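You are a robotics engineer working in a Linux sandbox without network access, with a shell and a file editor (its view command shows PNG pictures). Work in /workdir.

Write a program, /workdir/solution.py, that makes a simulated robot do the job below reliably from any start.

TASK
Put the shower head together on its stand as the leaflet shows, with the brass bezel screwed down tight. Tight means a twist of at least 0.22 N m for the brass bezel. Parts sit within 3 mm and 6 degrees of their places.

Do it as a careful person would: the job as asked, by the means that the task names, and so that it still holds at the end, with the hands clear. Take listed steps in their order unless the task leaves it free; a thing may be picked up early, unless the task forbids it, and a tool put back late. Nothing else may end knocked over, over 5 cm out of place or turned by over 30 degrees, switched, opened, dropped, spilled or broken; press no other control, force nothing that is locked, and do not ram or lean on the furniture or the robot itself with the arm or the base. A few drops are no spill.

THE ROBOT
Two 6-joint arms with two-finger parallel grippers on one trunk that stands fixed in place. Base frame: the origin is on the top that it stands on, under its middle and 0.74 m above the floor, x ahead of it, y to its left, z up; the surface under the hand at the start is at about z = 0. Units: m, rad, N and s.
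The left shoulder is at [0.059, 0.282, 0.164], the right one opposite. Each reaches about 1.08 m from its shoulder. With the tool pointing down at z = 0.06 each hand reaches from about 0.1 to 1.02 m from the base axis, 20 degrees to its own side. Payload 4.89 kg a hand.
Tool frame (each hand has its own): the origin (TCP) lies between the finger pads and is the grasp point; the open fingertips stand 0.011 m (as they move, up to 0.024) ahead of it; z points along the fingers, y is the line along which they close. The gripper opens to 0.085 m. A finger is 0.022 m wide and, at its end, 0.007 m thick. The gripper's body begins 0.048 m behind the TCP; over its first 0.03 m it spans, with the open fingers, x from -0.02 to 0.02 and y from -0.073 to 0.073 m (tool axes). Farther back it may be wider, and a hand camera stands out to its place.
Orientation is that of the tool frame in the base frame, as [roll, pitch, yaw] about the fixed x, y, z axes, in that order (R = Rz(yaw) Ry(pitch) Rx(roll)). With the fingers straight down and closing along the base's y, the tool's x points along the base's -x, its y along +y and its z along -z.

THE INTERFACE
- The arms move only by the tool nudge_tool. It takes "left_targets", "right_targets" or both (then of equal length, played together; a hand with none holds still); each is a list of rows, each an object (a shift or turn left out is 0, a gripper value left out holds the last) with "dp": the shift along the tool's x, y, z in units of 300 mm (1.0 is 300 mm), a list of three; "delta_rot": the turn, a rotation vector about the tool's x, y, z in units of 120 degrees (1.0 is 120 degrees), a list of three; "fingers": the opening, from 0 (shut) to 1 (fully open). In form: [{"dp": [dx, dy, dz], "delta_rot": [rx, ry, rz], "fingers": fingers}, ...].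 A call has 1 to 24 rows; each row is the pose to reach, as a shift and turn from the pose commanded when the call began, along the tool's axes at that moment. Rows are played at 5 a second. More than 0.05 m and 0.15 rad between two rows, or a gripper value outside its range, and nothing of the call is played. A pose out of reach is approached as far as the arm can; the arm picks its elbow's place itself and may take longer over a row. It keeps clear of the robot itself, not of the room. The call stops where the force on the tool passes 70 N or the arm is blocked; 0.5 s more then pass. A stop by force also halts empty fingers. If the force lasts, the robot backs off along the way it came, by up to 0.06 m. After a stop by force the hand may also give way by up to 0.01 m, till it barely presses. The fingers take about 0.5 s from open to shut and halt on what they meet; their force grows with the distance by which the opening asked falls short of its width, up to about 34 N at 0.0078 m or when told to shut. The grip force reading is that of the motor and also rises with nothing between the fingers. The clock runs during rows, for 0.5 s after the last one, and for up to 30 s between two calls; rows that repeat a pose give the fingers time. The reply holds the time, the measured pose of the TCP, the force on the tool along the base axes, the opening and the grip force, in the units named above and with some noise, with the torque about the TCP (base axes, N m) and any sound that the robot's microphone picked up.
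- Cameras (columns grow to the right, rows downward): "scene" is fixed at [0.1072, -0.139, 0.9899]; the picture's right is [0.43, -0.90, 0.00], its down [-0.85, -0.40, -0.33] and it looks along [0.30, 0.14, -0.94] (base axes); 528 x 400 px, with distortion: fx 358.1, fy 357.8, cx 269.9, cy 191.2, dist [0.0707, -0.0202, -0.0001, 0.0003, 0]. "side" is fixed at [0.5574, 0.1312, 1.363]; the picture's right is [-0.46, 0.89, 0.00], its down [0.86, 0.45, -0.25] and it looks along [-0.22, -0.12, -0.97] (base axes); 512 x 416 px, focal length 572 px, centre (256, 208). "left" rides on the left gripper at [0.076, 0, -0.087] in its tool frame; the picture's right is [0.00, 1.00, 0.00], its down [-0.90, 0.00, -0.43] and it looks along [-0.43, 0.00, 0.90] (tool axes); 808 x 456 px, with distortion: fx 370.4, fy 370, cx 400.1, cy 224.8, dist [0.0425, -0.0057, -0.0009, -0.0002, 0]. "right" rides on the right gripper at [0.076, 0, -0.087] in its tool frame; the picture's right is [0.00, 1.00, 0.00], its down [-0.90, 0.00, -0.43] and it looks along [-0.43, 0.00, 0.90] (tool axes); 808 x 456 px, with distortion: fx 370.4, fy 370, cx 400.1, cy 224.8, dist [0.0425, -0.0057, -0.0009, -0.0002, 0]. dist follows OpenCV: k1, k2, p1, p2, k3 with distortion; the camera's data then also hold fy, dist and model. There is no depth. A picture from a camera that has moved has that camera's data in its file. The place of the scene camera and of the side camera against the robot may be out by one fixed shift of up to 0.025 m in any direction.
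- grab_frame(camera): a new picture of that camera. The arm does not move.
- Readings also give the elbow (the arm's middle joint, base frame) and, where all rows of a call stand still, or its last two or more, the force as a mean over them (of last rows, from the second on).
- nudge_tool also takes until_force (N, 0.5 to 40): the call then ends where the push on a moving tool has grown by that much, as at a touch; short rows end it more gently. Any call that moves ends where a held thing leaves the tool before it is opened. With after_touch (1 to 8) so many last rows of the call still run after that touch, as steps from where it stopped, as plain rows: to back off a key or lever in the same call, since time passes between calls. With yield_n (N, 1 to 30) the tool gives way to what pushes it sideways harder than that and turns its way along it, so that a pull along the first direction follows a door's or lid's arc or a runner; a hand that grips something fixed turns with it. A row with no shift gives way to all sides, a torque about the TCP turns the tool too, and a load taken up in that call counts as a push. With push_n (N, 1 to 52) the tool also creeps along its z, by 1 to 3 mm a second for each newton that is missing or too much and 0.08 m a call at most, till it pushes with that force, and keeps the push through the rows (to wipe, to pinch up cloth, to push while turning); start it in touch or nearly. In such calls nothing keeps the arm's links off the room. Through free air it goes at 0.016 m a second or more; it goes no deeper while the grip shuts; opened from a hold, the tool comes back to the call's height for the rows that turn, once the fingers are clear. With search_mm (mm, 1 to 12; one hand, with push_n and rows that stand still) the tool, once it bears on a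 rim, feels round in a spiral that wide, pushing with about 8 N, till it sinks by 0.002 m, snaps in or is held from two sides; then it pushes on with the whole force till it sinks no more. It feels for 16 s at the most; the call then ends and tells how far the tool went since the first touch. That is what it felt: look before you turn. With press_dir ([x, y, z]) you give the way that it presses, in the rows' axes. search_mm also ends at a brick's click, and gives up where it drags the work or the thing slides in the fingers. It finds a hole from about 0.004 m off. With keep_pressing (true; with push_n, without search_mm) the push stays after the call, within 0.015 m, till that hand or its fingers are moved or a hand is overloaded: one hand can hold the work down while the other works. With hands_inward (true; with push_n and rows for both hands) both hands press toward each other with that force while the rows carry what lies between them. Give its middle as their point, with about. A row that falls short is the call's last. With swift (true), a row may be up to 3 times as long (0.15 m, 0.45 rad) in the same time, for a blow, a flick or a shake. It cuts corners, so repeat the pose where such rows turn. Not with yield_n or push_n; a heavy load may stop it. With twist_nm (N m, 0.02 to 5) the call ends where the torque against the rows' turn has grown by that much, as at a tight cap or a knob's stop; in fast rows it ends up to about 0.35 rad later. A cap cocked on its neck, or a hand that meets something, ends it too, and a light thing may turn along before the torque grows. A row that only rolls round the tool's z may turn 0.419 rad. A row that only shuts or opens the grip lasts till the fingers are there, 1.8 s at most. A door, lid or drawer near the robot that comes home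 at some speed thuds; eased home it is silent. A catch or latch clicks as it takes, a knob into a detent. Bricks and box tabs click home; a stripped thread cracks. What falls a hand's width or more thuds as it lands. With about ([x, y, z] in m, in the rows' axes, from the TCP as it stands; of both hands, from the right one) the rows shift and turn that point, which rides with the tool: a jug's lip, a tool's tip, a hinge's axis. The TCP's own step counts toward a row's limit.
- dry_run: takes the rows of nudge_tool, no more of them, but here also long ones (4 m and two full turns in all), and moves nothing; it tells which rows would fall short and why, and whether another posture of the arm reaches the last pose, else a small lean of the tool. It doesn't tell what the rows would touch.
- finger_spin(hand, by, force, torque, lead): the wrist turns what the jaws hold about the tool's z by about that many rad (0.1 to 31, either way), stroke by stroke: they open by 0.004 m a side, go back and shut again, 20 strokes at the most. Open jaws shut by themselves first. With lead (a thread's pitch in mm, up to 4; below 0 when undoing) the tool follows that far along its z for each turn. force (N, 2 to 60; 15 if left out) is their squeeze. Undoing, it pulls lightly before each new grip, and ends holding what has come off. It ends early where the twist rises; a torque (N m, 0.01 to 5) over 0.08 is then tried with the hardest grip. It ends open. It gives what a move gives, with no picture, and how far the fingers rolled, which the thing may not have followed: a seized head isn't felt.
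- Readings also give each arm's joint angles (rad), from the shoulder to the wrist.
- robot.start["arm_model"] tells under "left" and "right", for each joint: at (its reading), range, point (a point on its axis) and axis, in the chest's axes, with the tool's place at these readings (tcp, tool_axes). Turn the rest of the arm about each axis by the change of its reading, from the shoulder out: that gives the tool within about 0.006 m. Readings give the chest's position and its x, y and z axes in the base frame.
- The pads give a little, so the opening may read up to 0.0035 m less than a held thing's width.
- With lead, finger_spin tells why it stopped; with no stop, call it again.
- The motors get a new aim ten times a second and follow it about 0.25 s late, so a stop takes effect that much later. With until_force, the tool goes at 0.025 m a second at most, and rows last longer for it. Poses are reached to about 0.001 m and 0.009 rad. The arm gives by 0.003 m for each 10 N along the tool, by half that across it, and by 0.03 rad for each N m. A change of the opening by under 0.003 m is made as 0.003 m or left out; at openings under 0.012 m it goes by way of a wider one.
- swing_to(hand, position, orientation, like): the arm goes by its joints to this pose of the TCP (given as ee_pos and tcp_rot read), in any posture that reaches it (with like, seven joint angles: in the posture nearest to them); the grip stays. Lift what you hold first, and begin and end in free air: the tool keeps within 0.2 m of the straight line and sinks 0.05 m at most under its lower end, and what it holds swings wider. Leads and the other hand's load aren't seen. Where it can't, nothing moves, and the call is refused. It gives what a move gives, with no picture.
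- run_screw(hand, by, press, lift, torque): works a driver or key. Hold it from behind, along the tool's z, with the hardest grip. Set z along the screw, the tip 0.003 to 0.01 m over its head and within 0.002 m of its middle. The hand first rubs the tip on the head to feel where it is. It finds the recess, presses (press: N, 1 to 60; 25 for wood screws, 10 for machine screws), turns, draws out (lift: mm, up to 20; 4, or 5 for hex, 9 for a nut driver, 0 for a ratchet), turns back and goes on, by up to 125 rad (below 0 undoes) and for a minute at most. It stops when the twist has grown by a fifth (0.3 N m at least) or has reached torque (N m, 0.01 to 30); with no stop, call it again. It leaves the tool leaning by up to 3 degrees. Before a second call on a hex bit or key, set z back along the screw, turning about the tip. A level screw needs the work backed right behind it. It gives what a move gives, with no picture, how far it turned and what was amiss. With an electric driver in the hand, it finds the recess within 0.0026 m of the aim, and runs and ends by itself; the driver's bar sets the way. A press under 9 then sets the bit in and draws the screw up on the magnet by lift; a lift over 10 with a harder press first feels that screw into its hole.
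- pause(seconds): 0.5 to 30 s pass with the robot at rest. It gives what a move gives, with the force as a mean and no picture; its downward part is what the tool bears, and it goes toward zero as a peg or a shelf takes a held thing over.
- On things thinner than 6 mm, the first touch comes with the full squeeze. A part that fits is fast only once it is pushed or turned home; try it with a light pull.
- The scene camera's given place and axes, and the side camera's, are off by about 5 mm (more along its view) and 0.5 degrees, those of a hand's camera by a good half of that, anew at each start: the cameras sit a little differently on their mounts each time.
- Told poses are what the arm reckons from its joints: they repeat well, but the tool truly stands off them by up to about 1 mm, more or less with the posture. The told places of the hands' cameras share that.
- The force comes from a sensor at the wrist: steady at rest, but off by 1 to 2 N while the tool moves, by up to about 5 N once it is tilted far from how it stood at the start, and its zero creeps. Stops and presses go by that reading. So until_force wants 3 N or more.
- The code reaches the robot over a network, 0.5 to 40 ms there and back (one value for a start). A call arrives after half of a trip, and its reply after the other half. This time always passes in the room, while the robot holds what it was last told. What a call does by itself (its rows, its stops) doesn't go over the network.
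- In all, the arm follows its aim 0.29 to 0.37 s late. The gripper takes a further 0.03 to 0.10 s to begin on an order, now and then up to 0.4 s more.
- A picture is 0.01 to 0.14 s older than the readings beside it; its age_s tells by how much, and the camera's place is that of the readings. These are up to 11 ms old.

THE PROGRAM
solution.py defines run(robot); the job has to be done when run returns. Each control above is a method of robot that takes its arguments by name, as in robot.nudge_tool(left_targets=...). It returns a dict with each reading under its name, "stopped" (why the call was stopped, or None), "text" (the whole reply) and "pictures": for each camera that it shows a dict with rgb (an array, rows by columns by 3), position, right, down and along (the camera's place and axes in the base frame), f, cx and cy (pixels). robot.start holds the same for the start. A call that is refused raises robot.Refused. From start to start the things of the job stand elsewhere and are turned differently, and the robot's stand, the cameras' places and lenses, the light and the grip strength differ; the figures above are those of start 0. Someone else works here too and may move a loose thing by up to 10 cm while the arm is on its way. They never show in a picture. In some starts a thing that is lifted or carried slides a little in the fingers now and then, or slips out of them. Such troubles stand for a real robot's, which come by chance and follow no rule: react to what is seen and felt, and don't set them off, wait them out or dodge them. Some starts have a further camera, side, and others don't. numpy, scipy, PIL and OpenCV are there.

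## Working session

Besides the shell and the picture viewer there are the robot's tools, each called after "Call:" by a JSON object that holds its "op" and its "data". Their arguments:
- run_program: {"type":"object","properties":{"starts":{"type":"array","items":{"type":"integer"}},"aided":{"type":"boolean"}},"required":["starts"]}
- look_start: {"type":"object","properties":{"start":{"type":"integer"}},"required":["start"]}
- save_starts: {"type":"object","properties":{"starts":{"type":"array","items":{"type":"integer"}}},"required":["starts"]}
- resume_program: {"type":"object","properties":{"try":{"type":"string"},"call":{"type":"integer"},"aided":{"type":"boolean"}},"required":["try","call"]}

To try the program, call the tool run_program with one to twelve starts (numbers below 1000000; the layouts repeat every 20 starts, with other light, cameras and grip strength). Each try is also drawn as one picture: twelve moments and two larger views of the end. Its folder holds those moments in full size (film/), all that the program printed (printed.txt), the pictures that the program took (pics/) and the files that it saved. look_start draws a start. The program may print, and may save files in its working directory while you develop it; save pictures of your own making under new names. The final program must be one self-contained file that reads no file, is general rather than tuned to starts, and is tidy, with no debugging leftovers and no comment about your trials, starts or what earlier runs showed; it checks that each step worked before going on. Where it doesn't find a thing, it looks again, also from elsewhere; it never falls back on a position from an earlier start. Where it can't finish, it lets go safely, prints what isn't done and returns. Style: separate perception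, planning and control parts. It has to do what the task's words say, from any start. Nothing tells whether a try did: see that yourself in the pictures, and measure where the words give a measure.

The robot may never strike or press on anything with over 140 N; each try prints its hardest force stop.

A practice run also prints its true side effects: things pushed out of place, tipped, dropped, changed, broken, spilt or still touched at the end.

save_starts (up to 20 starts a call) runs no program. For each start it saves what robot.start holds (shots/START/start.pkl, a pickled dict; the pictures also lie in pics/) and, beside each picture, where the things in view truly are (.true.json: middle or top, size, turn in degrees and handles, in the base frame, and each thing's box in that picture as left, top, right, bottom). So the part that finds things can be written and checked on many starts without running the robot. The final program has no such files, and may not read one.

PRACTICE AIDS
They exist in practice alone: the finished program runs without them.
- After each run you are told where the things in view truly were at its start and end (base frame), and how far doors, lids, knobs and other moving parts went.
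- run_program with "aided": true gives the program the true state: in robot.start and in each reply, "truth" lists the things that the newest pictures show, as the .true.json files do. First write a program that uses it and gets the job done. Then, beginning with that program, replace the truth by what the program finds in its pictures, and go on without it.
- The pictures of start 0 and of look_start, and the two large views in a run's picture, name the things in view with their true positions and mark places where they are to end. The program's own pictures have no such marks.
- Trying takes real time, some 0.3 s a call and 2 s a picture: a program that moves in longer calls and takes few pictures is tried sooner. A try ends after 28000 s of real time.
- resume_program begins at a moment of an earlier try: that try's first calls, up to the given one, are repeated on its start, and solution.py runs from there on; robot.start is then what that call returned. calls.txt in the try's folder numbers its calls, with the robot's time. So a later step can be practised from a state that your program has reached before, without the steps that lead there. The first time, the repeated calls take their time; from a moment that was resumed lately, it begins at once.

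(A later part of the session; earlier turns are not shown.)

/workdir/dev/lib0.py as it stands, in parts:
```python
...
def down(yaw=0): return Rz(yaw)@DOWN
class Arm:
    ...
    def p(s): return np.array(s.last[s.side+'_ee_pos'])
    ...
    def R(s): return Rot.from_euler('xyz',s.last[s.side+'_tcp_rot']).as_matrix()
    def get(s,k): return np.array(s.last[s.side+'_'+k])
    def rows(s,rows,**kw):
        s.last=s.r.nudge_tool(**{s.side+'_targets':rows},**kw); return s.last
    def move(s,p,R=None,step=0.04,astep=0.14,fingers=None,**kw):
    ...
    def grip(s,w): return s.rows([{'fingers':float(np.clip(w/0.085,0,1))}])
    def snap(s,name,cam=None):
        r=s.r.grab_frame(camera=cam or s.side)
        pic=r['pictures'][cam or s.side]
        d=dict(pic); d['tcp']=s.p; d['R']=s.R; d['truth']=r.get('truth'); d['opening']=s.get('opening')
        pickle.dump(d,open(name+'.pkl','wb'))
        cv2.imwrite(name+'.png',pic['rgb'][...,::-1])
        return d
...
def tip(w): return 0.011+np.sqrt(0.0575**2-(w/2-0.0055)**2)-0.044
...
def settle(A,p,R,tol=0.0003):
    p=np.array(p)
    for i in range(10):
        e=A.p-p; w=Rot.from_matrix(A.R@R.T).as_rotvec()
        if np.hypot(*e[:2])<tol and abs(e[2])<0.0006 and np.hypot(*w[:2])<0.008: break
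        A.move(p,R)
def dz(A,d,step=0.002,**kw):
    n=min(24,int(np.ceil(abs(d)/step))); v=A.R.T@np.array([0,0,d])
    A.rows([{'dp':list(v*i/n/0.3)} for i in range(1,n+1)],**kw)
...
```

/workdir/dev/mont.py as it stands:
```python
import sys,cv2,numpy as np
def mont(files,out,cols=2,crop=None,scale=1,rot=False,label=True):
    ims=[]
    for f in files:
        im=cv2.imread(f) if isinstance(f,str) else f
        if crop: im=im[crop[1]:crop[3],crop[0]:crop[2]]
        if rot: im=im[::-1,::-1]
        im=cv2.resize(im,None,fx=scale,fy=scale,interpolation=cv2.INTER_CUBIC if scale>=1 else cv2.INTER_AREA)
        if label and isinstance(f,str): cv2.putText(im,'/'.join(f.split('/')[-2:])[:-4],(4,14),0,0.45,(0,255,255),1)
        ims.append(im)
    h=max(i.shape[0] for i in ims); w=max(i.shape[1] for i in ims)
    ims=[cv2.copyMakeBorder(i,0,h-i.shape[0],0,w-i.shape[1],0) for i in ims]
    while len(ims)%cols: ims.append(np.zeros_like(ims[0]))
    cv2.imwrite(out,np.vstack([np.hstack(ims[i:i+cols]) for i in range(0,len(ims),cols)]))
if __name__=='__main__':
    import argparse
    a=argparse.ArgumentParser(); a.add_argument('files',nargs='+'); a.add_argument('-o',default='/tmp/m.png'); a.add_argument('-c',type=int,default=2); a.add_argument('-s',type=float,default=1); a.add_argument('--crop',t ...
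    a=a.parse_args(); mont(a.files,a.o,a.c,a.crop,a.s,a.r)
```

View /tmp/m.png

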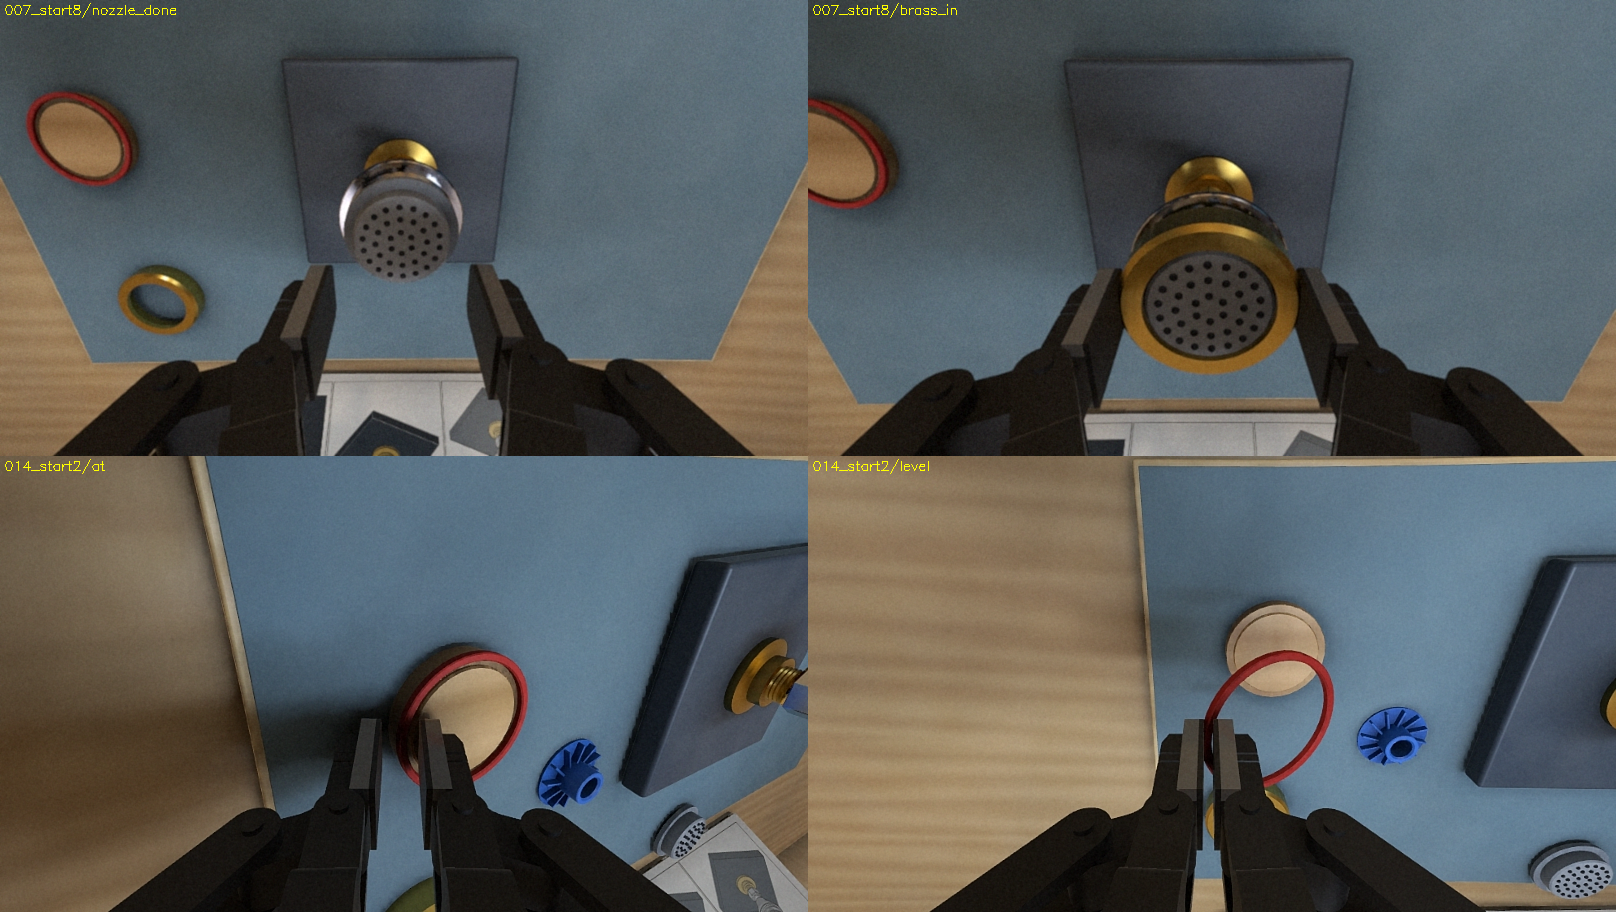

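```bash
cd /workdir && cat > dev/e7.py <<'EOF'
def run(robot):
    A=Arm(robot,'right'); R=down(0); name='sealing ring'
    def truth(name):
        A.last['truth']=A.r.grab_frame(camera='right')['truth']; return ([t for t in A.last['truth'] if t['name']==name]+[None])[0]
    def st(tag):
        out=[(t['name'][:6],t['centre'],t['tilt'],t['foot_top_z']) for t in A.last.get('truth',[]) if t['name'] in (name,'nozzle plate')]
        print(tag,'p',A.p,'F',A.get('wrist_force'),'open',A.get('opening'),A.get('gripper_force'),out,(A.last['stopped'] or '')[30:60])
    c=np.array([0.315,-0.24,0]); sh=np.array([0.335,-0.035,0])
    A.move([c[0],c[1],0.08],R); truth(name)
    th=np.radians(27); out=np.array([0,-1.,0]); up=np.array([0,0,1.]); d=0.0015; m=0.0014
    n=np.cos(th)*out-np.sin(th)*up; t=-np.sin(th)*out-np.cos(th)*up
    y=-n; Rg=np.array([np.cross(y,t),y,t]).T
    mid=c+out*(0.02564+d)+up*0.0207-0.00185*n+m*t+0.00275*n
    tcp=mid-tip(0.006)*t
    A.grip(0.013); A.move(tcp+0.02*up,Rg); settle(A,tcp+0.006*up,Rg); dz(A,-0.006,0.001,until_force=3); print(tcp); st('at')
    A.grip(0); st('  grip')
    off=A.p-(c+up*0.0207+out*0.001)
    for i in range(2):
        dz(A,0.003); st('  up')
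    A.move(A.p+0.13*up,Rg); st('high')
    g=sh+up*0.135+off
    A.move(g+0.02*up,Rg); settle(A,g,Rg); A.snap('over'); truth(name); st('over')
    dz(A,-0.02,0.001,until_force=3); truth(name); st('touch'); A.snap('touch')
    dz(A,0.001); st('back')
    A.grip(0.013); truth(name); st('open'); A.snap('open')
    dz(A,0.03); truth(name); st('up'); A.snap('up')
    A.move(sh+0.18*up,R); truth(name); st('look'); A.snap('look')
EOF
cat dev/lib0.py dev/e7.py > solution.py; sed -n 125,135p runs/007_start8/calls.txt
```

```text
125 121.2 s nudge_tool
126 123.5 s nudge_tool
127 123.5 s grab_frame
128 123.5 s grab_frame
129 124.4 s nudge_tool
130 126.3 s nudge_tool
131 126.3 s grab_frame
132 127.4 s nudge_tool
133 128.8 s nudge_tool
134 128.9 s grab_frame
135 129.7 s nudge_tool
```

Call:
{"op": "resume_program", "data": {"try": "007_start8", "call": 130, "aided": true}}

```text
start 8: the program ran to its end; ended at 169 s after 45 calls; force stops 1, the hardest at 70 N; side effects: none; picture: runs/015_start8/film.png
truly, at the start (base frame, m): filter screen middle [0.252, -0.149, 0.019], turned 34.0 degrees; swirl insert middle [0.453, -0.065, 0.018], turned 154.0 degrees; nozzle plate middle [0.485, 0.035, 0.018], turned -178.0 degrees; sealing ring middle [0.315, -0.24, 0.021], turned -90.0 degrees; brass bezel middle [0.444, -0.227, 0.018], turned 14.0 degrees; shower head leaflet middle [0.636, 0.001, 0.133], turned -90.0 degrees; shower head shell middle [0.335, -0.035, 0.062], turned -90.0 degrees; shower head board middle [0.37, -0.035, 0.011], turned -90.0 degrees
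truly, at the end (base frame, m): nozzle plate middle [0.335, -0.034, 0.119], turned -172.0 degrees; sealing ring middle [0.314, -0.238, 0.021], turned -89.0 degrees; brass bezel middle [0.444, -0.227, 0.018], turned 14.0 degrees; shower head shell middle [0.335, -0.035, 0.062], turned -90.0 degrees; shower head board middle [0.37, -0.035, 0.011], turned -90.0 degrees; shower head leaflet middle [0.636, 0.001, 0.133], turned -90.0 degrees
[ 0.315  -0.2784  0.0408]
at p [ 0.3149 -0.2791  0.0413] F [ 0.4 -1.3  0.8] open 0.0124 0.0 [('nozzle', [0.334, -0.035, 0.119], 0, [0.111, 0.126]), ('sealin', [0.315, -0.24, 0.021], 0, [0.019, 0.023])] 
  grip p [ 0.3146 -0.278   0.0427] F [ 0.1 -1.6 -0.2] open 0.002 0.0 [('nozzle', [0.334, -0.035, 0.119], 0, [0.111, 0.126]), ('sealin', [0.314, -0.238, 0.021], 0, [0.019, 0.023])]  the force on the tool passed 
  up p [ 0.3145 -0.2779  0.045 ] F [ 0.5 -1.4  0.4] open 0.002 0.0 [('nozzle', [0.334, -0.035, 0.119], 0, [0.111, 0.126]), ('sealin', [0.314, -0.238, 0.021], 1, [0.019, 0.023])] 
  up p [ 0.3144 -0.2777  0.0485] F [ 0.1 -1.4  0.3] open 0.002 0.1 [('nozzle', [0.334, -0.035, 0.119], 0, [0.111, 0.126]), ('sealin', [0.314, -0.238, 0.021], 1, [0.019, 0.023])] 
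high p [ 0.3143 -0.2779  0.1786] F [ 0.2 -1.1 -0.2] open 0.002 0.0 [('nozzle', [0.334, -0.035, 0.119], 0, [0.111, 0.126]), ('sealin', [0.314, -0.238, 0.021], 1, [0.019, 0.023])] 
over p [ 0.3341 -0.0718  0.1567] F [ 0.4 -1.5  0. ] open 0.002 0.0 [('nozzle', [0.334, -0.035, 0.119], 0, [0.111, 0.126]), ('sealin', [0.314, -0.238, 0.021], 1, [0.019, 0.023])] 
touch p [ 0.334  -0.0726  0.1367] F [ 0.4 -1.6  0.8] open 0.002 0.1 [('nozzle', [0.336, -0.034, 0.119], 0, [0.111, 0.126]), ('sealin', [0.314, -0.238, 0.021], 1, [0.019, 0.023])] : the force on the tool change
back p [ 0.3341 -0.0726  0.1377] F [ 0.1 -0.6  0.6] open 0.002 0.0 [('nozzle', [0.336, -0.034, 0.119], 0, [0.111, 0.126]), ('sealin', [0.314, -0.238, 0.021], 1, [0.019, 0.023])] 
open p [ 0.3341 -0.0731  0.1379] F [ 0.2 -3.4  0.3] open 0.0133 0.1 [('nozzle', [0.335, -0.034, 0.119], 1, [0.111, 0.127]), ('sealin', [0.314, -0.238, 0.021], 1, [0.019, 0.023])] 
up p [ 0.3342 -0.0727  0.1678] F [ 0.3 -0.9 -0.3] open 0.0128 0.0 [('nozzle', [0.335, -0.034, 0.119], 0, [0.111, 0.126]), ('sealin', [0.314, -0.238, 0.021], 1, [0.019, 0.023])] 
look p [ 0.3347 -0.0342  0.1798] F [ 0.2 -0.7  0.5] open 0.0128 0.1 [('nozzle', [0.335, -0.034, 0.119], 0, [0.111, 0.126]), ('sealin', [0.314, -0.238, 0.021], 1, [0.019, 0.023])]
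```

```bash
cd /workdir && for r in 008_start8 009_start8 010_start8 010_start2 011_start2 012_start2 013_start2 014_start2; do echo "=== $r"; sed -n '/^def run/,$p' runs/$r/solution.py | tail -n +6 | cut -c1-260; cut -c1-200 runs/$r/printed.txt | head -40; done
```

```text
=== 008_start8
    A.grip(0.07); A.move([c[0],c[1],0.2],R); A.move([c[0],c[1],0.06],R)
    A.move([c[0]-0.04,c[1],0.06],Ry(-0.9)@R); A.move([c[0]-0.03,c[1],0.035],Ry(-0.9)@R); A.snap('side'); A.move([c[0]-0.04,c[1],0.06],Ry(-0.9)@R); A.move([c[0],c[1],0.06],R)
    for k,zt in enumerate([0.015,0.0205,0.0195]):
        A.grip(0.068); settle(A,[c[0],c[1],zt+tip(0.059)],R); A.show(f'at {zt}')
        for w in [0.0615,0.058,0.055,0.052]:
            A.grip(w); A.rows([{}]); A.show(f'  {w}'); A.snap(f'g{k}_{int(w*1000)}')
        if k==0: continue
        for i in range(3):
            dz(A,0.002); A.show('  up'); note(A)
        truth(name); A.snap(f'g{k}_up'); dz(A,-0.006)
at 0.015 t 137.2 p [ 0.3151 -0.2402  0.0345] rpy [-3.14  -0.005 -3.135] F [ 0.1 -0.4  0.5] T [ 0.06  0.   -0.02] open 0.0677 gf 0.1 stop None
  0.0615 t 139.2 p [ 0.3151 -0.2401  0.0345] rpy [-3.135  0.002 -3.135] F [-0.2 -0.3  0.5] T [ 0.06 -0.02 -0.02] open 0.0615 gf 0.0 stop None
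  0.058 t 141.6 p [ 0.3151 -0.2401  0.0345] rpy [-3.135  0.002 -3.135] F [-0.4  0.   0.1] T [ 0.03 -0.04 -0.02] open 0.0592 gf 1.4 stop None
  0.055 t 143.6 p [ 0.3151 -0.2401  0.0347] rpy [-3.135  0.002 -3.135] F [-0.2 -0.3  1.1] T [ 0.05 -0.02 -0.02] open 0.0592 gf 13.0 stop None
  0.052 t 145.6 p [ 0.3151 -0.2401  0.0347] rpy [-3.133  0.002 -3.135] F [-0.1 -0.2  0.7] T [ 0.05 -0.01 -0.03] open 0.0592 gf 23.0 stop None
at 0.0205 t 155.3 p [ 0.3146 -0.2397  0.0402] rpy [-3.135 -0.002  3.14 ] F [0.1 0.  0.6] T [0.01 0.04 0.  ] open 0.068 gf 0.0 stop None
  0.0615 t 157.2 p [ 0.3149 -0.2393  0.0402] rpy [-3.135 -0.002  3.14 ] F [-0.3 -0.4  0.3] T [ 0.06 -0.04 -0.01] open 0.0621 gf 0.1 stop None
  0.058 t 159.7 p [ 0.315  -0.2394  0.0405] rpy [-3.133 -0.002  3.14 ] F [-0.2 -0.5  1.5] T [ 0.02 -0.06  0.  ] open 0.058 gf 0.1 stop None
  0.055 t 161.5 p [ 0.3152 -0.2391  0.0417] rpy [-3.135 -0.002  3.14 ] F [-0.5 -0.1  4.9] T [0.11 0.01 0.01] open 0.0553 gf 0.4 stop None
  0.052 t 163.4 p [ 0.3151 -0.2385  0.0423] rpy [-3.138  0.    -3.142] F [0.7 2.6 6.8] T [0.05 0.07 0.  ] open 0.052 gf 2.1 stop None
  up t 164.4 p [ 0.3147 -0.2392  0.0428] rpy [-3.136 -0.002  3.14 ] F [0.1 0.3 1.2] T [ 0.02 -0.02 -0.01] open 0.0517 gf 0.1 stop None
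  up t 165.2 p [ 0.3148 -0.2392  0.0437] rpy [-3.135 -0.002  3.14 ] F [0.4 0.1 0.2] T [0.   0.05 0.  ] open 0.0512 gf 0.0 stop None
  up t 166.1 p [ 0.3145 -0.2393  0.046 ] rpy [-3.135 -0.002  3.14 ] F [ 0.3 -0.5 -0.6] T [0.09 0.03 0.  ] open 0.0512 gf 0.1 stop None
   truth [([0.315, -0.241, 0.021], -90.0, 0, [0.019, 0.023])]
at 0.0195 t 174.1 p [ 0.3151 -0.2402  0.0389] rpy [ 3.134  0.    -3.142] F [ 0.2 -0.2  0.6] T [ 0.04  0.03 -0.01] open 0.0683 gf 0.0 stop None
  0.0615 t 176.1 p [ 0.3151 -0.2402  0.0388] rpy [ 3.134  0.    -3.142] F [ 0.4 -0.4  0.5] T [0.07 0.05 0.  ] open 0.0612 gf 0.1 stop None
  0.058 t 178.5 p [ 0.3151 -0.2403  0.0389] rpy [ 3.134  0.    -3.142] F [ 0.9 -0.7  0.9] T [-0.01  0.1   0.01] open 0.0592 gf 1.8 stop None
  0.055 t 180.4 p [ 0.3151 -0.2403  0.039 ] rpy [ 3.137  0.    -3.141] F [ 0.3 -0.1  1.2] T [ 0.02  0.05 -0.02] open 0.0592 gf 13.4 stop None
  0.052 t 182.4 p [ 0.3151 -0.2403  0.0392] rpy [ 3.137  0.    -3.141] F [ 0.2 -0.3  1.5] T [-0.02  0.02  0.  ] open 0.0592 gf 23.3 stop None
  up t 183.9 p [ 0.3152 -0.2395  0.0428] rpy [3.133 0.002 3.141] F [ 0.  -0.7  0.3] T [ 0.12  0.   -0.01] open 0.0517 gf 0.0 stop stopped in row 1 (right hand): the held thing left the tool; the comma
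   NOTE ['stopped in row 1 (right hand): the held thing left the tool; the commanded pose is now the measured one']
  up t 184.8 p [ 0.3151 -0.2396  0.0448] rpy [3.135 0.002 3.141] F [ 0.5 -0.5 -0.6] T [ 0.08  0.07 -0.02] open 0.052 gf 0.1 stop None
  up t 185.6 p [ 0.315  -0.2396  0.0469] rpy [3.135 0.002 3.141] F [ 0.4  0.1 -0.2] T [-0.01  0.04 -0.01] open 0.052 gf 0.1 stop None
   truth [([0.315, -0.243, 0.021], -90.0, 2, [0.018, 0.023])]
=== 009_start8
    A.grip(0.07); A.move([c[0],c[1],0.2],R); A.move([c[0],c[1],0.06],R)
    for k,zt in enumerate([0.014]):
        A.grip(0.068); settle(A,[c[0],c[1],zt+tip(0.059)],R); A.show(f'at {zt}')
        A.grip(0.055); A.show('grip')
        for i in range(8):
            dz(A,0.0015); A.rows([{},{}]); A.show('  up'); note(A)
        truth(name); A.snap(f'g{k}_up')
at 0.014 t 131.4 p [ 0.3152 -0.24    0.0333] rpy [ 3.142 -0.003  3.14 ] F [-0.2 -0.9  0.7] T [ 0.15 -0.03 -0.02] open 0.0677 gf 0.1 stop None
grip t 132.5 p [ 0.3157 -0.2408  0.0338] rpy [3.135 0.003 3.14 ] F [ 0.1 -0.3  0.2] T [ 0.07  0.02 -0.01] open 0.0592 gf 14.9 stop None
  up t 135.0 p [ 0.3156 -0.2402  0.0353] rpy [-3.142  0.003  3.14 ] F [-0.6 -0.1 -0.2] T [ 0.05 -0.08  0.  ] open 0.0585 gf 10.4 stop None
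  up t 137.0 p [ 0.3154 -0.2401  0.0364] rpy [-3.142  0.003  3.14 ] F [-0.2 -0.6  0.4] T [ 0.11 -0.02 -0.01] open 0.058 gf 9.5 stop None
  up t 139.6 p [ 0.3155 -0.24    0.0384] rpy [3.14  0.003 3.14 ] F [-0.5 -0.1 -0.4] T [ 0.03 -0.08  0.  ] open 0.0588 gf 12.9 stop None
  up t 141.1 p [ 0.3155 -0.2401  0.0395] rpy [3.14  0.003 3.14 ] F [-0.2 -0.6  0.6] T [ 0.08 -0.03 -0.01] open 0.0585 gf 10.0 stop stopped in row 2 (right hand): the held thing left the tool; the comm
   NOTE ['stopped in row 2 (right hand): the held thing left the tool; the commanded pose is now the measured one']
  up t 143.2 p [ 0.3156 -0.24    0.041 ] rpy [3.14  0.003 3.14 ] F [-0.3 -0.8  0.1] T [ 0.13 -0.05  0.01] open 0.0541 gf 0.0 stop None
  up t 145.1 p [ 0.3156 -0.2402  0.0418] rpy [3.14  0.003 3.14 ] F [-0.1 -0.3  0.4] T [ 0.07 -0.02  0.01] open 0.0541 gf 0.0 stop None
  up t 147.0 p [ 0.3153 -0.24    0.0441] rpy [3.14  0.003 3.14 ] F [-0.1 -0.4  0.2] T [ 0.07 -0.01  0.02] open 0.0541 gf 0.0 stop None
  up t 149.0 p [ 0.3154 -0.2401  0.0449] rpy [3.14  0.003 3.14 ] F [-0.4  0.1  0.2] T [ 0.01 -0.06  0.01] open 0.0541 gf 0.0 stop None
   truth [([0.316, -0.237, 0.021], -90.0, 1, [0.018, 0.023])]
=== 010_start8
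    def st(tag):
        t=[t for t in A.last['truth'] if t['name']==name][0]
        print(tag,'z',A.p[2],'F',A.get('wrist_force')[2],'open',A.get('opening'),A.get('gripper_force'),t['centre'],t['tilt'],(A.last['stopped'] or '')[30:60])
    c=T[name]['centre']
    A.move([A.p[0],A.p[1],0.35]); A.move([c[0],c[1],0.3],R); A.move([c[0],c[1],0.07],R)
    for k,(zt,w) in enumerate([(0.014,0.055),(0.012,0.0),(0.017,0.052)]):
        A.grip(0.07); c=truth(name)['centre']; settle(A,[c[0],c[1],zt+tip(0.059)],R); st(f'at {zt} {w}')
        A.grip(w); st('  grip')
        for i in range(4):
            dz(A,0.003); st('  up')
        truth(name); st('  pic'); A.snap(f'g{k}_up'); dz(A,-0.0115); st('  down')
    A.grip(0.07); dz(A,0.04,0.01)
at 0.014 0.055 z 0.0341 F 0.4 open 0.07 0.0 [0.315, -0.24, 0.021] 0 
  grip z 0.0341 F 0.4 open 0.0592 12.7 [0.315, -0.24, 0.021] 0 
  up z 0.0366 F 0.5 open 0.0576 5.4 [0.315, -0.24, 0.021] 0 
  up z 0.0396 F -0.4 open 0.0564 2.6 [0.315, -0.24, 0.021] 0  the held thing left the tool;
  up z 0.0427 F -0.6 open 0.0547 0.1 [0.315, -0.24, 0.021] 0 
  up z 0.0455 F 0.1 open 0.0547 0.1 [0.315, -0.24, 0.021] 0 
  pic z 0.0455 F 0.1 open 0.0547 0.1 [0.315, -0.24, 0.021] 0 
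  down z 0.0411 F 20.9 open 0.0571 6.5 [0.315, -0.24, 0.021] 0 
at 0.012 0.0 z 0.0313 F 0.7 open 0.07 0.0 [0.315, -0.24, 0.021] 0 
  grip z 0.0313 F 0.5 open 0.0588 30.7 [0.315, -0.24, 0.021] 0 
  up z 0.0322 F -5.2 open 0.0571 31.1 [0.315, -0.24, 0.021] 0 
  up z 0.0336 F -11.3 open 0.0568 30.8 [0.315, -0.24, 0.021] 0 
  up z 0.0352 F -17.4 open 0.0564 31.0 [0.315, -0.24, 0.021] 0 
  up z 0.0447 F 0.1 open 0.0 23.2 [0.315, -0.243, 0.022] 2  the held thing left the tool;
  pic z 0.0447 F 0.1 open 0.0 23.2 [0.315, -0.243, 0.022] 2  the held thing left the tool;
  down z 0.0444 F 37.0 open 0.0 21.3 [0.319, -0.244, 0.02] 16 
at 0.017 0.052 z 0.0364 F -0.5 open 0.07 0.2 [0.316, -0.241, 0.021] 0 
  grip z 0.0365 F 0.1 open 0.0588 24.4 [0.316, -0.241, 0.021] 0 
  up z 0.0394 F 0.2 open 0.0524 4.7 [0.314, -0.241, 0.022] 2  the held thing left the tool;
  up z 0.0428 F 2.0 open 0.0508 0.8 [0.315, -0.24, 0.021] 0 
  up z 0.0451 F -0.5 open 0.0532 0.1 [0.315, -0.24, 0.021] 0 
  up z 0.048 F -0.6 open 0.0532 0.1 [0.315, -0.24, 0.021] 0 
  pic z 0.048 F -0.6 open 0.0532 0.1 [0.315, -0.24, 0.021] 0 
  down z 0.0365 F 0.3 open 0.058 23.8 [0.315, -0.24, 0.021] 0 
=== 010_start2
    def st(tag):
        t=[t for t in A.last['truth'] if t['name']==name][0]
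        print(tag,'z',A.p[2],'F',A.get('wrist_force')[2],'open',A.get('opening'),A.get('gripper_force'),t['centre'],t['tilt'],(A.last['stopped'] or '')[30:60])
    c=T[name]['centre']
    A.move([A.p[0],A.p[1],0.35]); A.move([c[0],c[1],0.3],R); A.move([c[0],c[1],0.07],R)
    for k,(zt,w) in enumerate([(0.014,0.055),(0.012,0.0),(0.017,0.052)]):
        A.grip(0.07); c=truth(name)['centre']; settle(A,[c[0],c[1],zt+tip(0.059)],R); st(f'at {zt} {w}')
        A.grip(w); st('  grip')
        for i in range(4):
            dz(A,0.003); st('  up')
        truth(name); st('  pic'); A.snap(f'g{k}_up'); dz(A,-0.0115); st('  down')
    A.grip(0.07); dz(A,0.04,0.01)
at 0.014 0.055 z 0.0334 F 0.0 open 0.0698 0.2 [0.315, -0.24, 0.021] 0 
  grip z 0.0331 F 1.6 open 0.0593 20.0 [0.315, -0.24, 0.021] 0 
  up z 0.0354 F -2.2 open 0.0573 14.7 [0.315, -0.24, 0.021] 0 
  up z 0.0393 F 0.3 open 0.0589 10.5 [0.315, -0.24, 0.021] 0  the held thing left the tool;
  up z 0.0425 F 0.5 open 0.0538 0.3 [0.315, -0.24, 0.021] 0  the held thing left the tool;
  up z 0.0452 F -0.4 open 0.0538 0.2 [0.315, -0.24, 0.021] 0 
  pic z 0.0452 F -0.4 open 0.0538 0.2 [0.315, -0.24, 0.021] 0 
  down z 0.0418 F 24.4 open 0.0562 7.7 [0.315, -0.24, 0.021] 0 
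at 0.012 0.0 z 0.0314 F -0.2 open 0.0698 0.0 [0.315, -0.24, 0.021] 0 
  grip z 0.0314 F -0.2 open 0.0589 41.8 [0.315, -0.24, 0.021] 0 
  up z 0.0329 F -6.3 open 0.0566 41.3 [0.315, -0.24, 0.021] 0 
  up z 0.0337 F -13.0 open 0.0566 41.4 [0.315, -0.24, 0.021] 0 
  up z 0.035 F -18.2 open 0.0573 41.7 [0.315, -0.24, 0.021] 0 
  up z 0.0365 F -23.9 open 0.0573 42.1 [0.315, -0.24, 0.021] 0 
  pic z 0.0365 F -23.9 open 0.0573 42.1 [0.315, -0.24, 0.021] 0 
  down z 0.045 F 0.3 open 0.0 34.0 [0.316, -0.245, 0.021] 7  the held thing left the tool;
at 0.017 0.052 z 0.0367 F 0.3 open 0.0706 0.0 [0.315, -0.243, 0.021] 3 
  grip z 0.0379 F 3.4 open 0.0593 40.3 [0.315, -0.242, 0.022] 5 
  up z 0.0395 F -0.1 open 0.0538 2.7 [0.313, -0.242, 0.022] 2  the held thing left the tool;
  up z 0.0426 F -0.3 open 0.0519 0.0 [0.313, -0.245, 0.021] 5 
  up z 0.0454 F -0.2 open 0.0519 0.1 [0.313, -0.246, 0.021] 6 
  up z 0.0482 F -0.5 open 0.0519 0.1 [0.313, -0.246, 0.021] 6 
  pic z 0.0482 F -0.5 open 0.0519 0.1 [0.313, -0.246, 0.021] 6 
  down z 0.039 F 7.0 open 0.0523 1.8 [0.313, -0.246, 0.021] 18 
=== 011_start2
    def st(tag):
        t=[t for t in A.last['truth'] if t['name']==name][0]
        print(tag,'z',A.p[2],'F',A.get('wrist_force')[2],'open',A.get('opening'),A.get('gripper_force'),t['centre'],t['size'][:2],t['tilt'],(A.last['stopped'] or '')[30:60])
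        return t
    c=T[name]['centre']
    A.move([A.p[0],A.p[1],0.35]); A.move([c[0],c[1],0.3],R); A.move([c[0],c[1],0.07],R); truth(name)
    for k,(zt,w,wait) in enumerate([(0.013,0.058,0),(0.013,0.057,5),(0.016,0.0575,0)]):
        A.grip(0.07); c=st('open')['centre']; settle(A,[c[0],c[1],zt+tip(0.059)],R); st(f'at {zt} {w}')
        A.grip(w); st('  grip')
        if wait: A.last=robot.pause(seconds=wait); st('  wait')
        for i in range(6):
            dz(A,0.0013); t=st('  up')
        A.snap(f'g{k}_up')
        if t['centre'][2]>0.023: dz(A,0.02); st('  high'); A.snap(f'g{k}_high'); dz(A,-0.027); st('  down')
    A.grip(0.07); dz(A,0.04,0.01)
open z 0.0702 F 0.3 open 0.0698 0.0 [0.315, -0.24, 0.021] [0.059, 0.059] 0 
at 0.013 0.058 z 0.032 F 0.1 open 0.0698 0.1 [0.315, -0.24, 0.021] [0.059, 0.059] 0 
  grip z 0.0321 F 0.1 open 0.0593 3.0 [0.315, -0.24, 0.021] [0.059, 0.059] 0 
  up z 0.0338 F 0.2 open 0.0585 0.9 [0.315, -0.24, 0.021] [0.059, 0.059] 0 
  up z 0.035 F 0.4 open 0.0585 0.9 [0.315, -0.24, 0.021] [0.059, 0.059] 0 
  up z 0.0366 F -0.4 open 0.0585 1.0 [0.315, -0.24, 0.021] [0.059, 0.059] 0 
  up z 0.0377 F -0.4 open 0.0589 2.0 [0.315, -0.24, 0.021] [0.059, 0.059] 0 
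  up z 0.0389 F -0.7 open 0.0585 0.8 [0.315, -0.24, 0.021] [0.059, 0.059] 0 
  up z 0.04 F -0.5 open 0.0585 1.3 [0.315, -0.24, 0.021] [0.059, 0.059] 0 
open z 0.0399 F -0.4 open 0.0706 0.1 [0.315, -0.24, 0.021] [0.059, 0.059] 0 
at 0.013 0.057 z 0.0326 F 0.0 open 0.0706 0.0 [0.315, -0.24, 0.021] [0.059, 0.059] 0 
  grip z 0.0325 F 0.2 open 0.0593 8.3 [0.315, -0.24, 0.021] [0.059, 0.059] 0 
  wait z 0.0325 F 0.0 open 0.0593 8.3 [0.315, -0.24, 0.021] [0.059, 0.059] 0 
  up z 0.0334 F 0.1 open 0.0589 42.5 [0.315, -0.24, 0.021] [0.059, 0.059] 0  the held thing left the tool;
  up z 0.0338 F -2.2 open 0.0577 37.6 [0.315, -0.24, 0.021] [0.059, 0.059] 0 
  up z 0.0346 F -5.3 open 0.0566 36.9 [0.315, -0.24, 0.021] [0.059, 0.059] 0 
  up z 0.0354 F -4.5 open 0.0569 36.3 [0.315, -0.24, 0.021] [0.059, 0.059] 0 
  up z 0.0362 F -6.4 open 0.0577 37.3 [0.315, -0.24, 0.021] [0.059, 0.059] 0 
  up z 0.0397 F -0.3 open 0.0585 2.8 [0.315, -0.24, 0.021] [0.059, 0.059] 0 
open z 0.0397 F -0.1 open 0.0706 0.0 [0.315, -0.24, 0.021] [0.059, 0.059] 0 
at 0.016 0.0575 z 0.0357 F 0.2 open 0.0698 0.0 [0.315, -0.24, 0.021] [0.059, 0.059] 0 
  grip z 0.0359 F 0.9 open 0.0593 6.0 [0.315, -0.24, 0.021] [0.059, 0.059] 0 
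  up z 0.0368 F 3.3 open 0.0577 1.6 [0.315, -0.24, 0.021] [0.059, 0.059] 0 
  up z 0.038 F -0.1 open 0.0585 3.1 [0.315, -0.24, 0.021] [0.059, 0.059] 0  the held thing left the tool;
  up z 0.0392 F 0.0 open 0.0585 2.5 [0.315, -0.24, 0.021] [0.059, 0.059] 0 
  up z 0.0408 F -0.3 open 0.0573 0.4 [0.315, -0.24, 0.021] [0.059, 0.059] 0 
  up z 0.0417 F -0.5 open 0.0573 0.0 [0.315, -0.24, 0.021] [0.059, 0.059] 0 
  up z 0.0429 F -0.2 open 0.0573 0.0 [0.315, -0.24, 0.021] [0.059, 0.059] 0 
=== 012_start2
    def st(tag):
        t=[t for t in A.last['truth'] if t['name']==name][0]
        print(tag,'z',A.p[2],'F',A.get('wrist_force')[2],'open',A.get('opening'),A.get('gripper_force'),t['centre'],t['tilt'],(A.last['stopped'] or '')[30:60])
        return t
    c=T[name]['centre']
    A.move([A.p[0],A.p[1],0.35]); A.move([c[0],c[1],0.3],R); A.move([c[0],c[1],0.07],R); truth(name)
    for k,(w,) in enumerate([(0.0,),(0.003,)]):
        A.grip(0.013); c=st('open')['centre']; A.move([c[0],c[1]-0.0268,0.06],R); settle(A,[c[0],c[1]-0.0268,0.052],R); dz(A,-0.012,0.001,until_force=3); st(f'at'); A.snap(f'g{k}_at')
        A.grip(w); st('  grip'); A.snap(f'g{k}_grip')
        for i in range(4):
            dz(A,0.002); t=st('  up')
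        if t['centre'][2]>0.023: dz(A,0.03); st('  high'); A.snap(f'g{k}_high'); A.last=robot.pause(seconds=5); st('  wait'); dz(A,-0.037); st('  down')
        A.grip(0.013); dz(A,0.01)
open z 0.0696 F 0.3 open 0.0133 0.0 [0.315, -0.24, 0.021] 0 
at z 0.0452 F 0.3 open 0.0133 0.1 [0.315, -0.24, 0.021] 0  the force on the tool changed
  grip z 0.0451 F 0.1 open 0.0 31.1 [0.313, -0.244, 0.021] 5 
  up z 0.0472 F 0.0 open 0.0 31.7 [0.313, -0.244, 0.021] 5 
  up z 0.0492 F 0.3 open 0.0 31.5 [0.313, -0.244, 0.021] 5 
  up z 0.0513 F -0.1 open 0.0 31.8 [0.313, -0.244, 0.021] 5 
  up z 0.0533 F -0.4 open 0.0 31.8 [0.313, -0.244, 0.021] 5 
open z 0.0633 F -0.4 open 0.0129 0.0 [0.313, -0.244, 0.021] 5 
at z 0.0452 F 0.5 open 0.0129 0.0 [0.313, -0.244, 0.021] 6  the force on the tool changed
  grip z 0.0452 F 0.2 open 0.0039 0.0 [0.313, -0.246, 0.02] 13 
  up z 0.0472 F 0.1 open 0.0039 0.0 [0.313, -0.246, 0.02] 13 
  up z 0.0493 F -0.1 open 0.0039 0.1 [0.313, -0.246, 0.02] 13 
  up z 0.0513 F -0.5 open 0.0039 0.0 [0.313, -0.246, 0.02] 13 
  up z 0.0531 F 0.2 open 0.0039 0.2 [0.313, -0.246, 0.02] 13 
=== 013_start2
    def st(tag):
        t=[t for t in A.last['truth'] if t['name']==name][0]
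        print(tag,'z',A.p[2],'F',A.get('wrist_force')[2],'open',A.get('opening'),A.get('gripper_force'),t['centre'],t['tilt'],(A.last['stopped'] or '')[30:60])
        return t
    c=T[name]['centre']
    A.move([A.p[0],A.p[1],0.35]); A.move([c[0],c[1],0.3],R); A.move([c[0],c[1],0.07],R); truth(name)
    for k,(zt,w,h) in enumerate([(0.012,0.0575,0.045),(0.017,0.055,0.045),(0.017,0.045,0.045),(0.017,0.0,0.045)]):
        A.grip(0.075)
        t=st('open')
        if t['tilt']>0 or np.hypot(t['centre'][0]-c[0],t['centre'][1]-c[1])>0.0015:
            for y in (1.57,0):
                A.move([c[0],c[1],0.05],down(y)); A.move([c[0],c[1],0.032],down(y)); A.grip(0.0585); A.grip(0.075); A.move([c[0],c[1],0.05],down(y))
        settle(A,[c[0],c[1],zt+tip(0.059)],R); st(f'at {zt} {w}')
        A.grip(w); st('  grip')
        dz(A,h,0.048); t=st('  up')
        if t['centre'][2]>0.025: 
            A.last=robot.pause(seconds=3); st('  wait'); A.snap(f'g{k}_high'); dz(A,-h+0.002,0.005,until_force=4); st('  down')
    A.grip(0.07); dz(A,0.04,0.01)
open z 0.0696 F 0.1 open 0.0753 0.0 [0.315, -0.24, 0.021] 0 
at 0.012 0.0575 z 0.0314 F 0.2 open 0.0753 0.0 [0.315, -0.24, 0.021] 0 
  grip z 0.0314 F 0.4 open 0.0593 7.2 [0.315, -0.24, 0.021] 0 
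  up z 0.0762 F -0.4 open 0.0577 0.2 [0.315, -0.239, 0.021] 0  the held thing left the tool;
open z 0.0762 F -0.1 open 0.0757 0.1 [0.315, -0.239, 0.021] 0 
at 0.017 0.055 z 0.0368 F 0.0 open 0.0757 0.1 [0.315, -0.239, 0.021] 0 
  grip z 0.0368 F -0.2 open 0.0593 20.0 [0.316, -0.24, 0.021] 0 
  up z 0.0817 F 0.1 open 0.053 0.1 [0.315, -0.24, 0.021] 0  the held thing left the tool;
open z 0.0818 F -0.5 open 0.0753 0.1 [0.315, -0.24, 0.021] 0 
at 0.017 0.045 z 0.0362 F -0.4 open 0.0753 0.0 [0.315, -0.24, 0.021] 0 
  grip z 0.0362 F 0.2 open 0.0593 41.6 [0.315, -0.24, 0.021] 0 
  up z 0.0811 F -0.4 open 0.0452 0.0 [0.315, -0.239, 0.021] 0  the held thing left the tool;
open z 0.0814 F -0.6 open 0.0753 0.0 [0.315, -0.239, 0.021] 0 
at 0.017 0.0 z 0.036 F 0.5 open 0.0753 0.1 [0.315, -0.239, 0.021] 0 
  grip z 0.036 F 0.5 open 0.0589 41.5 [0.315, -0.24, 0.021] 1 
  up z 0.0809 F -0.4 open 0.0047 3.5 [0.316, -0.24, 0.021] 0  the held thing left the tool;
=== 014_start2
    def st(tag):
        t=[t for t in A.last['truth'] if t['name']==name][0]
        print(tag,'p',A.p,'F',A.get('wrist_force'),'open',A.get('opening'),A.get('gripper_force'),t['centre'],t['tilt'],t['foot_top_z'],(A.last['stopped'] or '')[30:60])
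        return t
    c=np.array(T[name]['centre']); c[2]=0
    A.move([A.p[0],A.p[1],0.35]); A.move([c[0],c[1],0.3],R); A.move([c[0],c[1],0.07],R); truth(name)
    th=np.radians(27); out=np.array([0,-1.,0]); up=np.array([0,0,1.]); d=0.0015; m=0.0014
    n=np.cos(th)*out-np.sin(th)*up; t=-np.sin(th)*out-np.cos(th)*up
    y=-n; Rg=np.array([np.cross(y,t),y,t]).T
    mid=c+out*(0.02564+d)+up*0.0207-0.00185*n+m*t+0.00275*n
    tcp=mid-tip(0.006)*t
    A.grip(0.013); A.move(tcp+0.02*up,Rg); settle(A,tcp+0.006*up,Rg); dz(A,-0.006,0.001,until_force=3); print(tcp); st('at'); A.snap('at')
    A.grip(0); st('  grip'); A.snap('grip')
    for i in range(3):
        dz(A,0.003); r=st('  up')
    if r['centre'][2]>0.024: dz(A,0.03); st('  high'); A.snap('high'); A.last=robot.pause(seconds=5); st('  wait'); A.move(A.p+0.05*up,R); st('  level'); A.snap('level')
[ 0.315  -0.2784  0.0408]
at p [ 0.3152 -0.2786  0.0403] F [-0.5 -0.7  0.3] open 0.0133 0.1 [0.315, -0.24, 0.021] 0 [0.019, 0.023] 
  grip p [ 0.3154 -0.2788  0.0406] F [-0.4 -0.9  1.3] open 0.0043 38.3 [0.315, -0.241, 0.021] 2 [0.018, 0.024] 
  up p [ 0.3149 -0.2786  0.0438] F [-0.6 -0.7 -0.4] open 0.0043 39.1 [0.315, -0.241, 0.023] 1 [0.021, 0.026] 
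  up p [ 0.3148 -0.2787  0.0465] F [-0.6 -0.6 -0.5] open 0.0043 38.1 [0.315, -0.241, 0.026] 1 [0.024, 0.029] 
  up p [ 0.3148 -0.2789  0.0495] F [-1.  -0.5 -0.4] open 0.0043 38.5 [0.315, -0.241, 0.029] 1 [0.027, 0.031] 
  high p [ 0.3148 -0.2789  0.0796] F [-0.7 -0.6 -0.7] open 0.0043 38.5 [0.315, -0.241, 0.059] 1 [0.057, 0.062] 
  wait p [ 0.3148 -0.2789  0.0797] F [-0.5 -0.1 -0.9] open 0.0043 38.5 [0.315, -0.241, 0.06] 1 [0.057, 0.062] 
  level p [ 0.3147 -0.2788  0.1297] F [-0.4 -0.5 -0.4] open 0.0043 38.1 [0.315, -0.254, 0.095] 26 [0.08, 0.109] 
```

```bash
cd /workdir && cat > dev/e8.py <<'EOF'
def shift(A,v,step=0.002,**kw):
    v=np.array(v); n=min(24,int(np.ceil(np.linalg.norm(v)/step))); v=A.R.T@v
    A.rows([{'dp':list(v*i/n/0.3)} for i in range(1,n+1)],**kw)
def run(robot):
    A=Arm(robot,'right'); R=down(0); name='sealing ring'
    def truth(name):
        A.last['truth']=A.r.grab_frame(camera='right')['truth']; return ([t for t in A.last['truth'] if t['name']==name]+[None])[0]
    def st(tag):
        out=[(t['name'][:6],t['centre'],t['tilt'],t['foot_top_z']) for t in A.last.get('truth',[]) if t['name'] in (name,'nozzle plate')]
        print(tag,'p',A.p,'F',A.get('wrist_force'),'open',A.get('opening'),A.get('gripper_force'),out,(A.last['stopped'] or '')[30:60])
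    c=np.array([0.315,-0.24,0]); sh=np.array([0.335,-0.035,0])
    A.move([c[0],c[1],0.08],R); truth(name)
    th=np.radians(30); out=np.array([0,-1.,0]); up=np.array([0,0,1.])
    n=np.cos(th)*out-np.sin(th)*up; t=-np.sin(th)*out-np.cos(th)*up
    y=-n; Rg=np.array([np.cross(y,t),y,t]).T
    W=0.013
    # inner pad edge just inside the boss corner
    B=c+out*0.0235+up*0.021
    E=B-0.0010*n
    tcp=E+W/2*n-tip(W)*t
    A.grip(W); A.move(tcp-0.02*t,Rg); settle(A,tcp-0.005*t,Rg); shift(A,0.008*t,0.001,until_force=3); st('at'); print('t err',(A.p-tcp)@t,'n err',(A.p-tcp)@n); A.snap('at')
    z=A.p.copy()
    shift(A,0.005*out,0.001); st('drawn'); A.snap('drawn')
    shift(A,0.005*t,0.0005,until_force=3); st('deep'); print('t err',(A.p-tcp)@t,'n err',(A.p-tcp)@n); A.snap('deep')
    print(A.last['text'])
EOF
cat dev/lib0.py dev/e8.py > solution.py
```

```text
(no output)
```

Call:
{"op": "resume_program", "data": {"try": "007_start8", "call": 130, "aided": true}}

```text
start 8: the program ran to its end; ended at 138 s after 12 calls; force stops 0; side effects: sh board is still touched; sh seal is still touched; picture: runs/016_start8/film.png
truly, at the start (base frame, m): filter screen middle [0.252, -0.149, 0.019], turned 34.0 degrees; swirl insert middle [0.453, -0.065, 0.018], turned 154.0 degrees; nozzle plate middle [0.485, 0.035, 0.018], turned -178.0 degrees; sealing ring middle [0.315, -0.24, 0.021], turned -90.0 degrees; brass bezel middle [0.444, -0.227, 0.018], turned 14.0 degrees; shower head leaflet middle [0.636, 0.001, 0.133], turned -90.0 degrees; shower head shell middle [0.335, -0.035, 0.062], turned -90.0 degrees; shower head board middle [0.37, -0.035, 0.011], turned -90.0 degrees
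truly, at the end (base frame, m): nozzle plate middle [0.334, -0.035, 0.119], turned -178.0 degrees; sealing ring middle [0.316, -0.243, 0.021], turned -91.0 degrees; brass bezel middle [0.444, -0.227, 0.018], turned 14.0 degrees; shower head shell middle [0.335, -0.035, 0.062], turned -90.0 degrees; shower head board middle [0.37, -0.035, 0.011], turned -90.0 degrees; shower head leaflet middle [0.636, 0.001, 0.133], turned -90.0 degrees
at p [ 0.3157 -0.2793  0.0378] F [ 0.1 -1.3  0.9] open 0.0124 0.3 [('nozzle', [0.334, -0.035, 0.119], 0, [0.111, 0.126]), ('sealin', [0.315, -0.24, 0.021], 0, [0.019, 0.023])]  the force on the tool changed
t err 0.0020420769066318485 n err -0.0002167986202058809
drawn p [ 0.3149 -0.2843  0.0378] F [ 0.5 -1.   0.2] open 0.0124 0.1 [('nozzle', [0.334, -0.035, 0.119], 0, [0.111, 0.126]), ('sealin', [0.315, -0.242, 0.021], 3, [0.017, 0.024])] 
deep p [ 0.3157 -0.2843  0.0365] F [ 0.7 -0.7  0.3] open 0.0124 0.0 [('nozzle', [0.334, -0.035, 0.119], 0, [0.111, 0.126]), ('sealin', [0.316, -0.243, 0.021], 4, [0.017, 0.026])]  the force on the tool changed
t err 0.0006679099315516191 n err 0.004763328398716318
clock: 137.8
left_ee_pos: [0.4496, 0.4499, 0.3999]
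left_tcp_rot: [-3.141, 0.001, 3.141]
left_wrist_force: [-0.2, -0.2, -0.2]
left_wrist_torque: [0.02, -0.05, 0.01]
left_opening: 0.0852
left_gripper_force: 0.1
left_joint angles: [-0.428, -0.284, 0.0, 1.676, 1.393, 1.569, -0.428]
left_elbow: [-0.0449, 0.3639, 0.572]
right_ee_pos: [0.3157, -0.2843, 0.0365]
right_tcp_rot: [2.615, 0.004, 3.14]
right_wrist_force: [0.7, -0.7, 0.3]
right_wrist_torque: [0.14, 0.06, 0.05]
right_opening: 0.0124
right_gripper_force: 0.0
right_joint angles: [-0.497, -0.335, 0.0, 2.751, 2.149, 1.112, -0.56]
right_elbow: [-0.0591, -0.3471, 0.5649]
right joints allow a turn about the tool's z of: [3.491, -2.443]
chest position: [-0.0001, -0.0002, 0.1641]
chest axes: [[1.0, 0.0, 0.0], [0.0, 1.0, 0.0], [0.0, 0.0, 1.0]]
stopped in row 5 (right hand): the force on the tool changed by as much as was asked; the commanded pose now lies on the row's line, as far along as the tool got
```

```bash
cd /workdir && python dev/mont.py runs/016_start8/at.png runs/016_start8/drawn.png runs/016_start8/deep.png -o /tmp/m.png -c 3 --crop 330 170 560 380 -s 2.6
```

```text
(no output)
```

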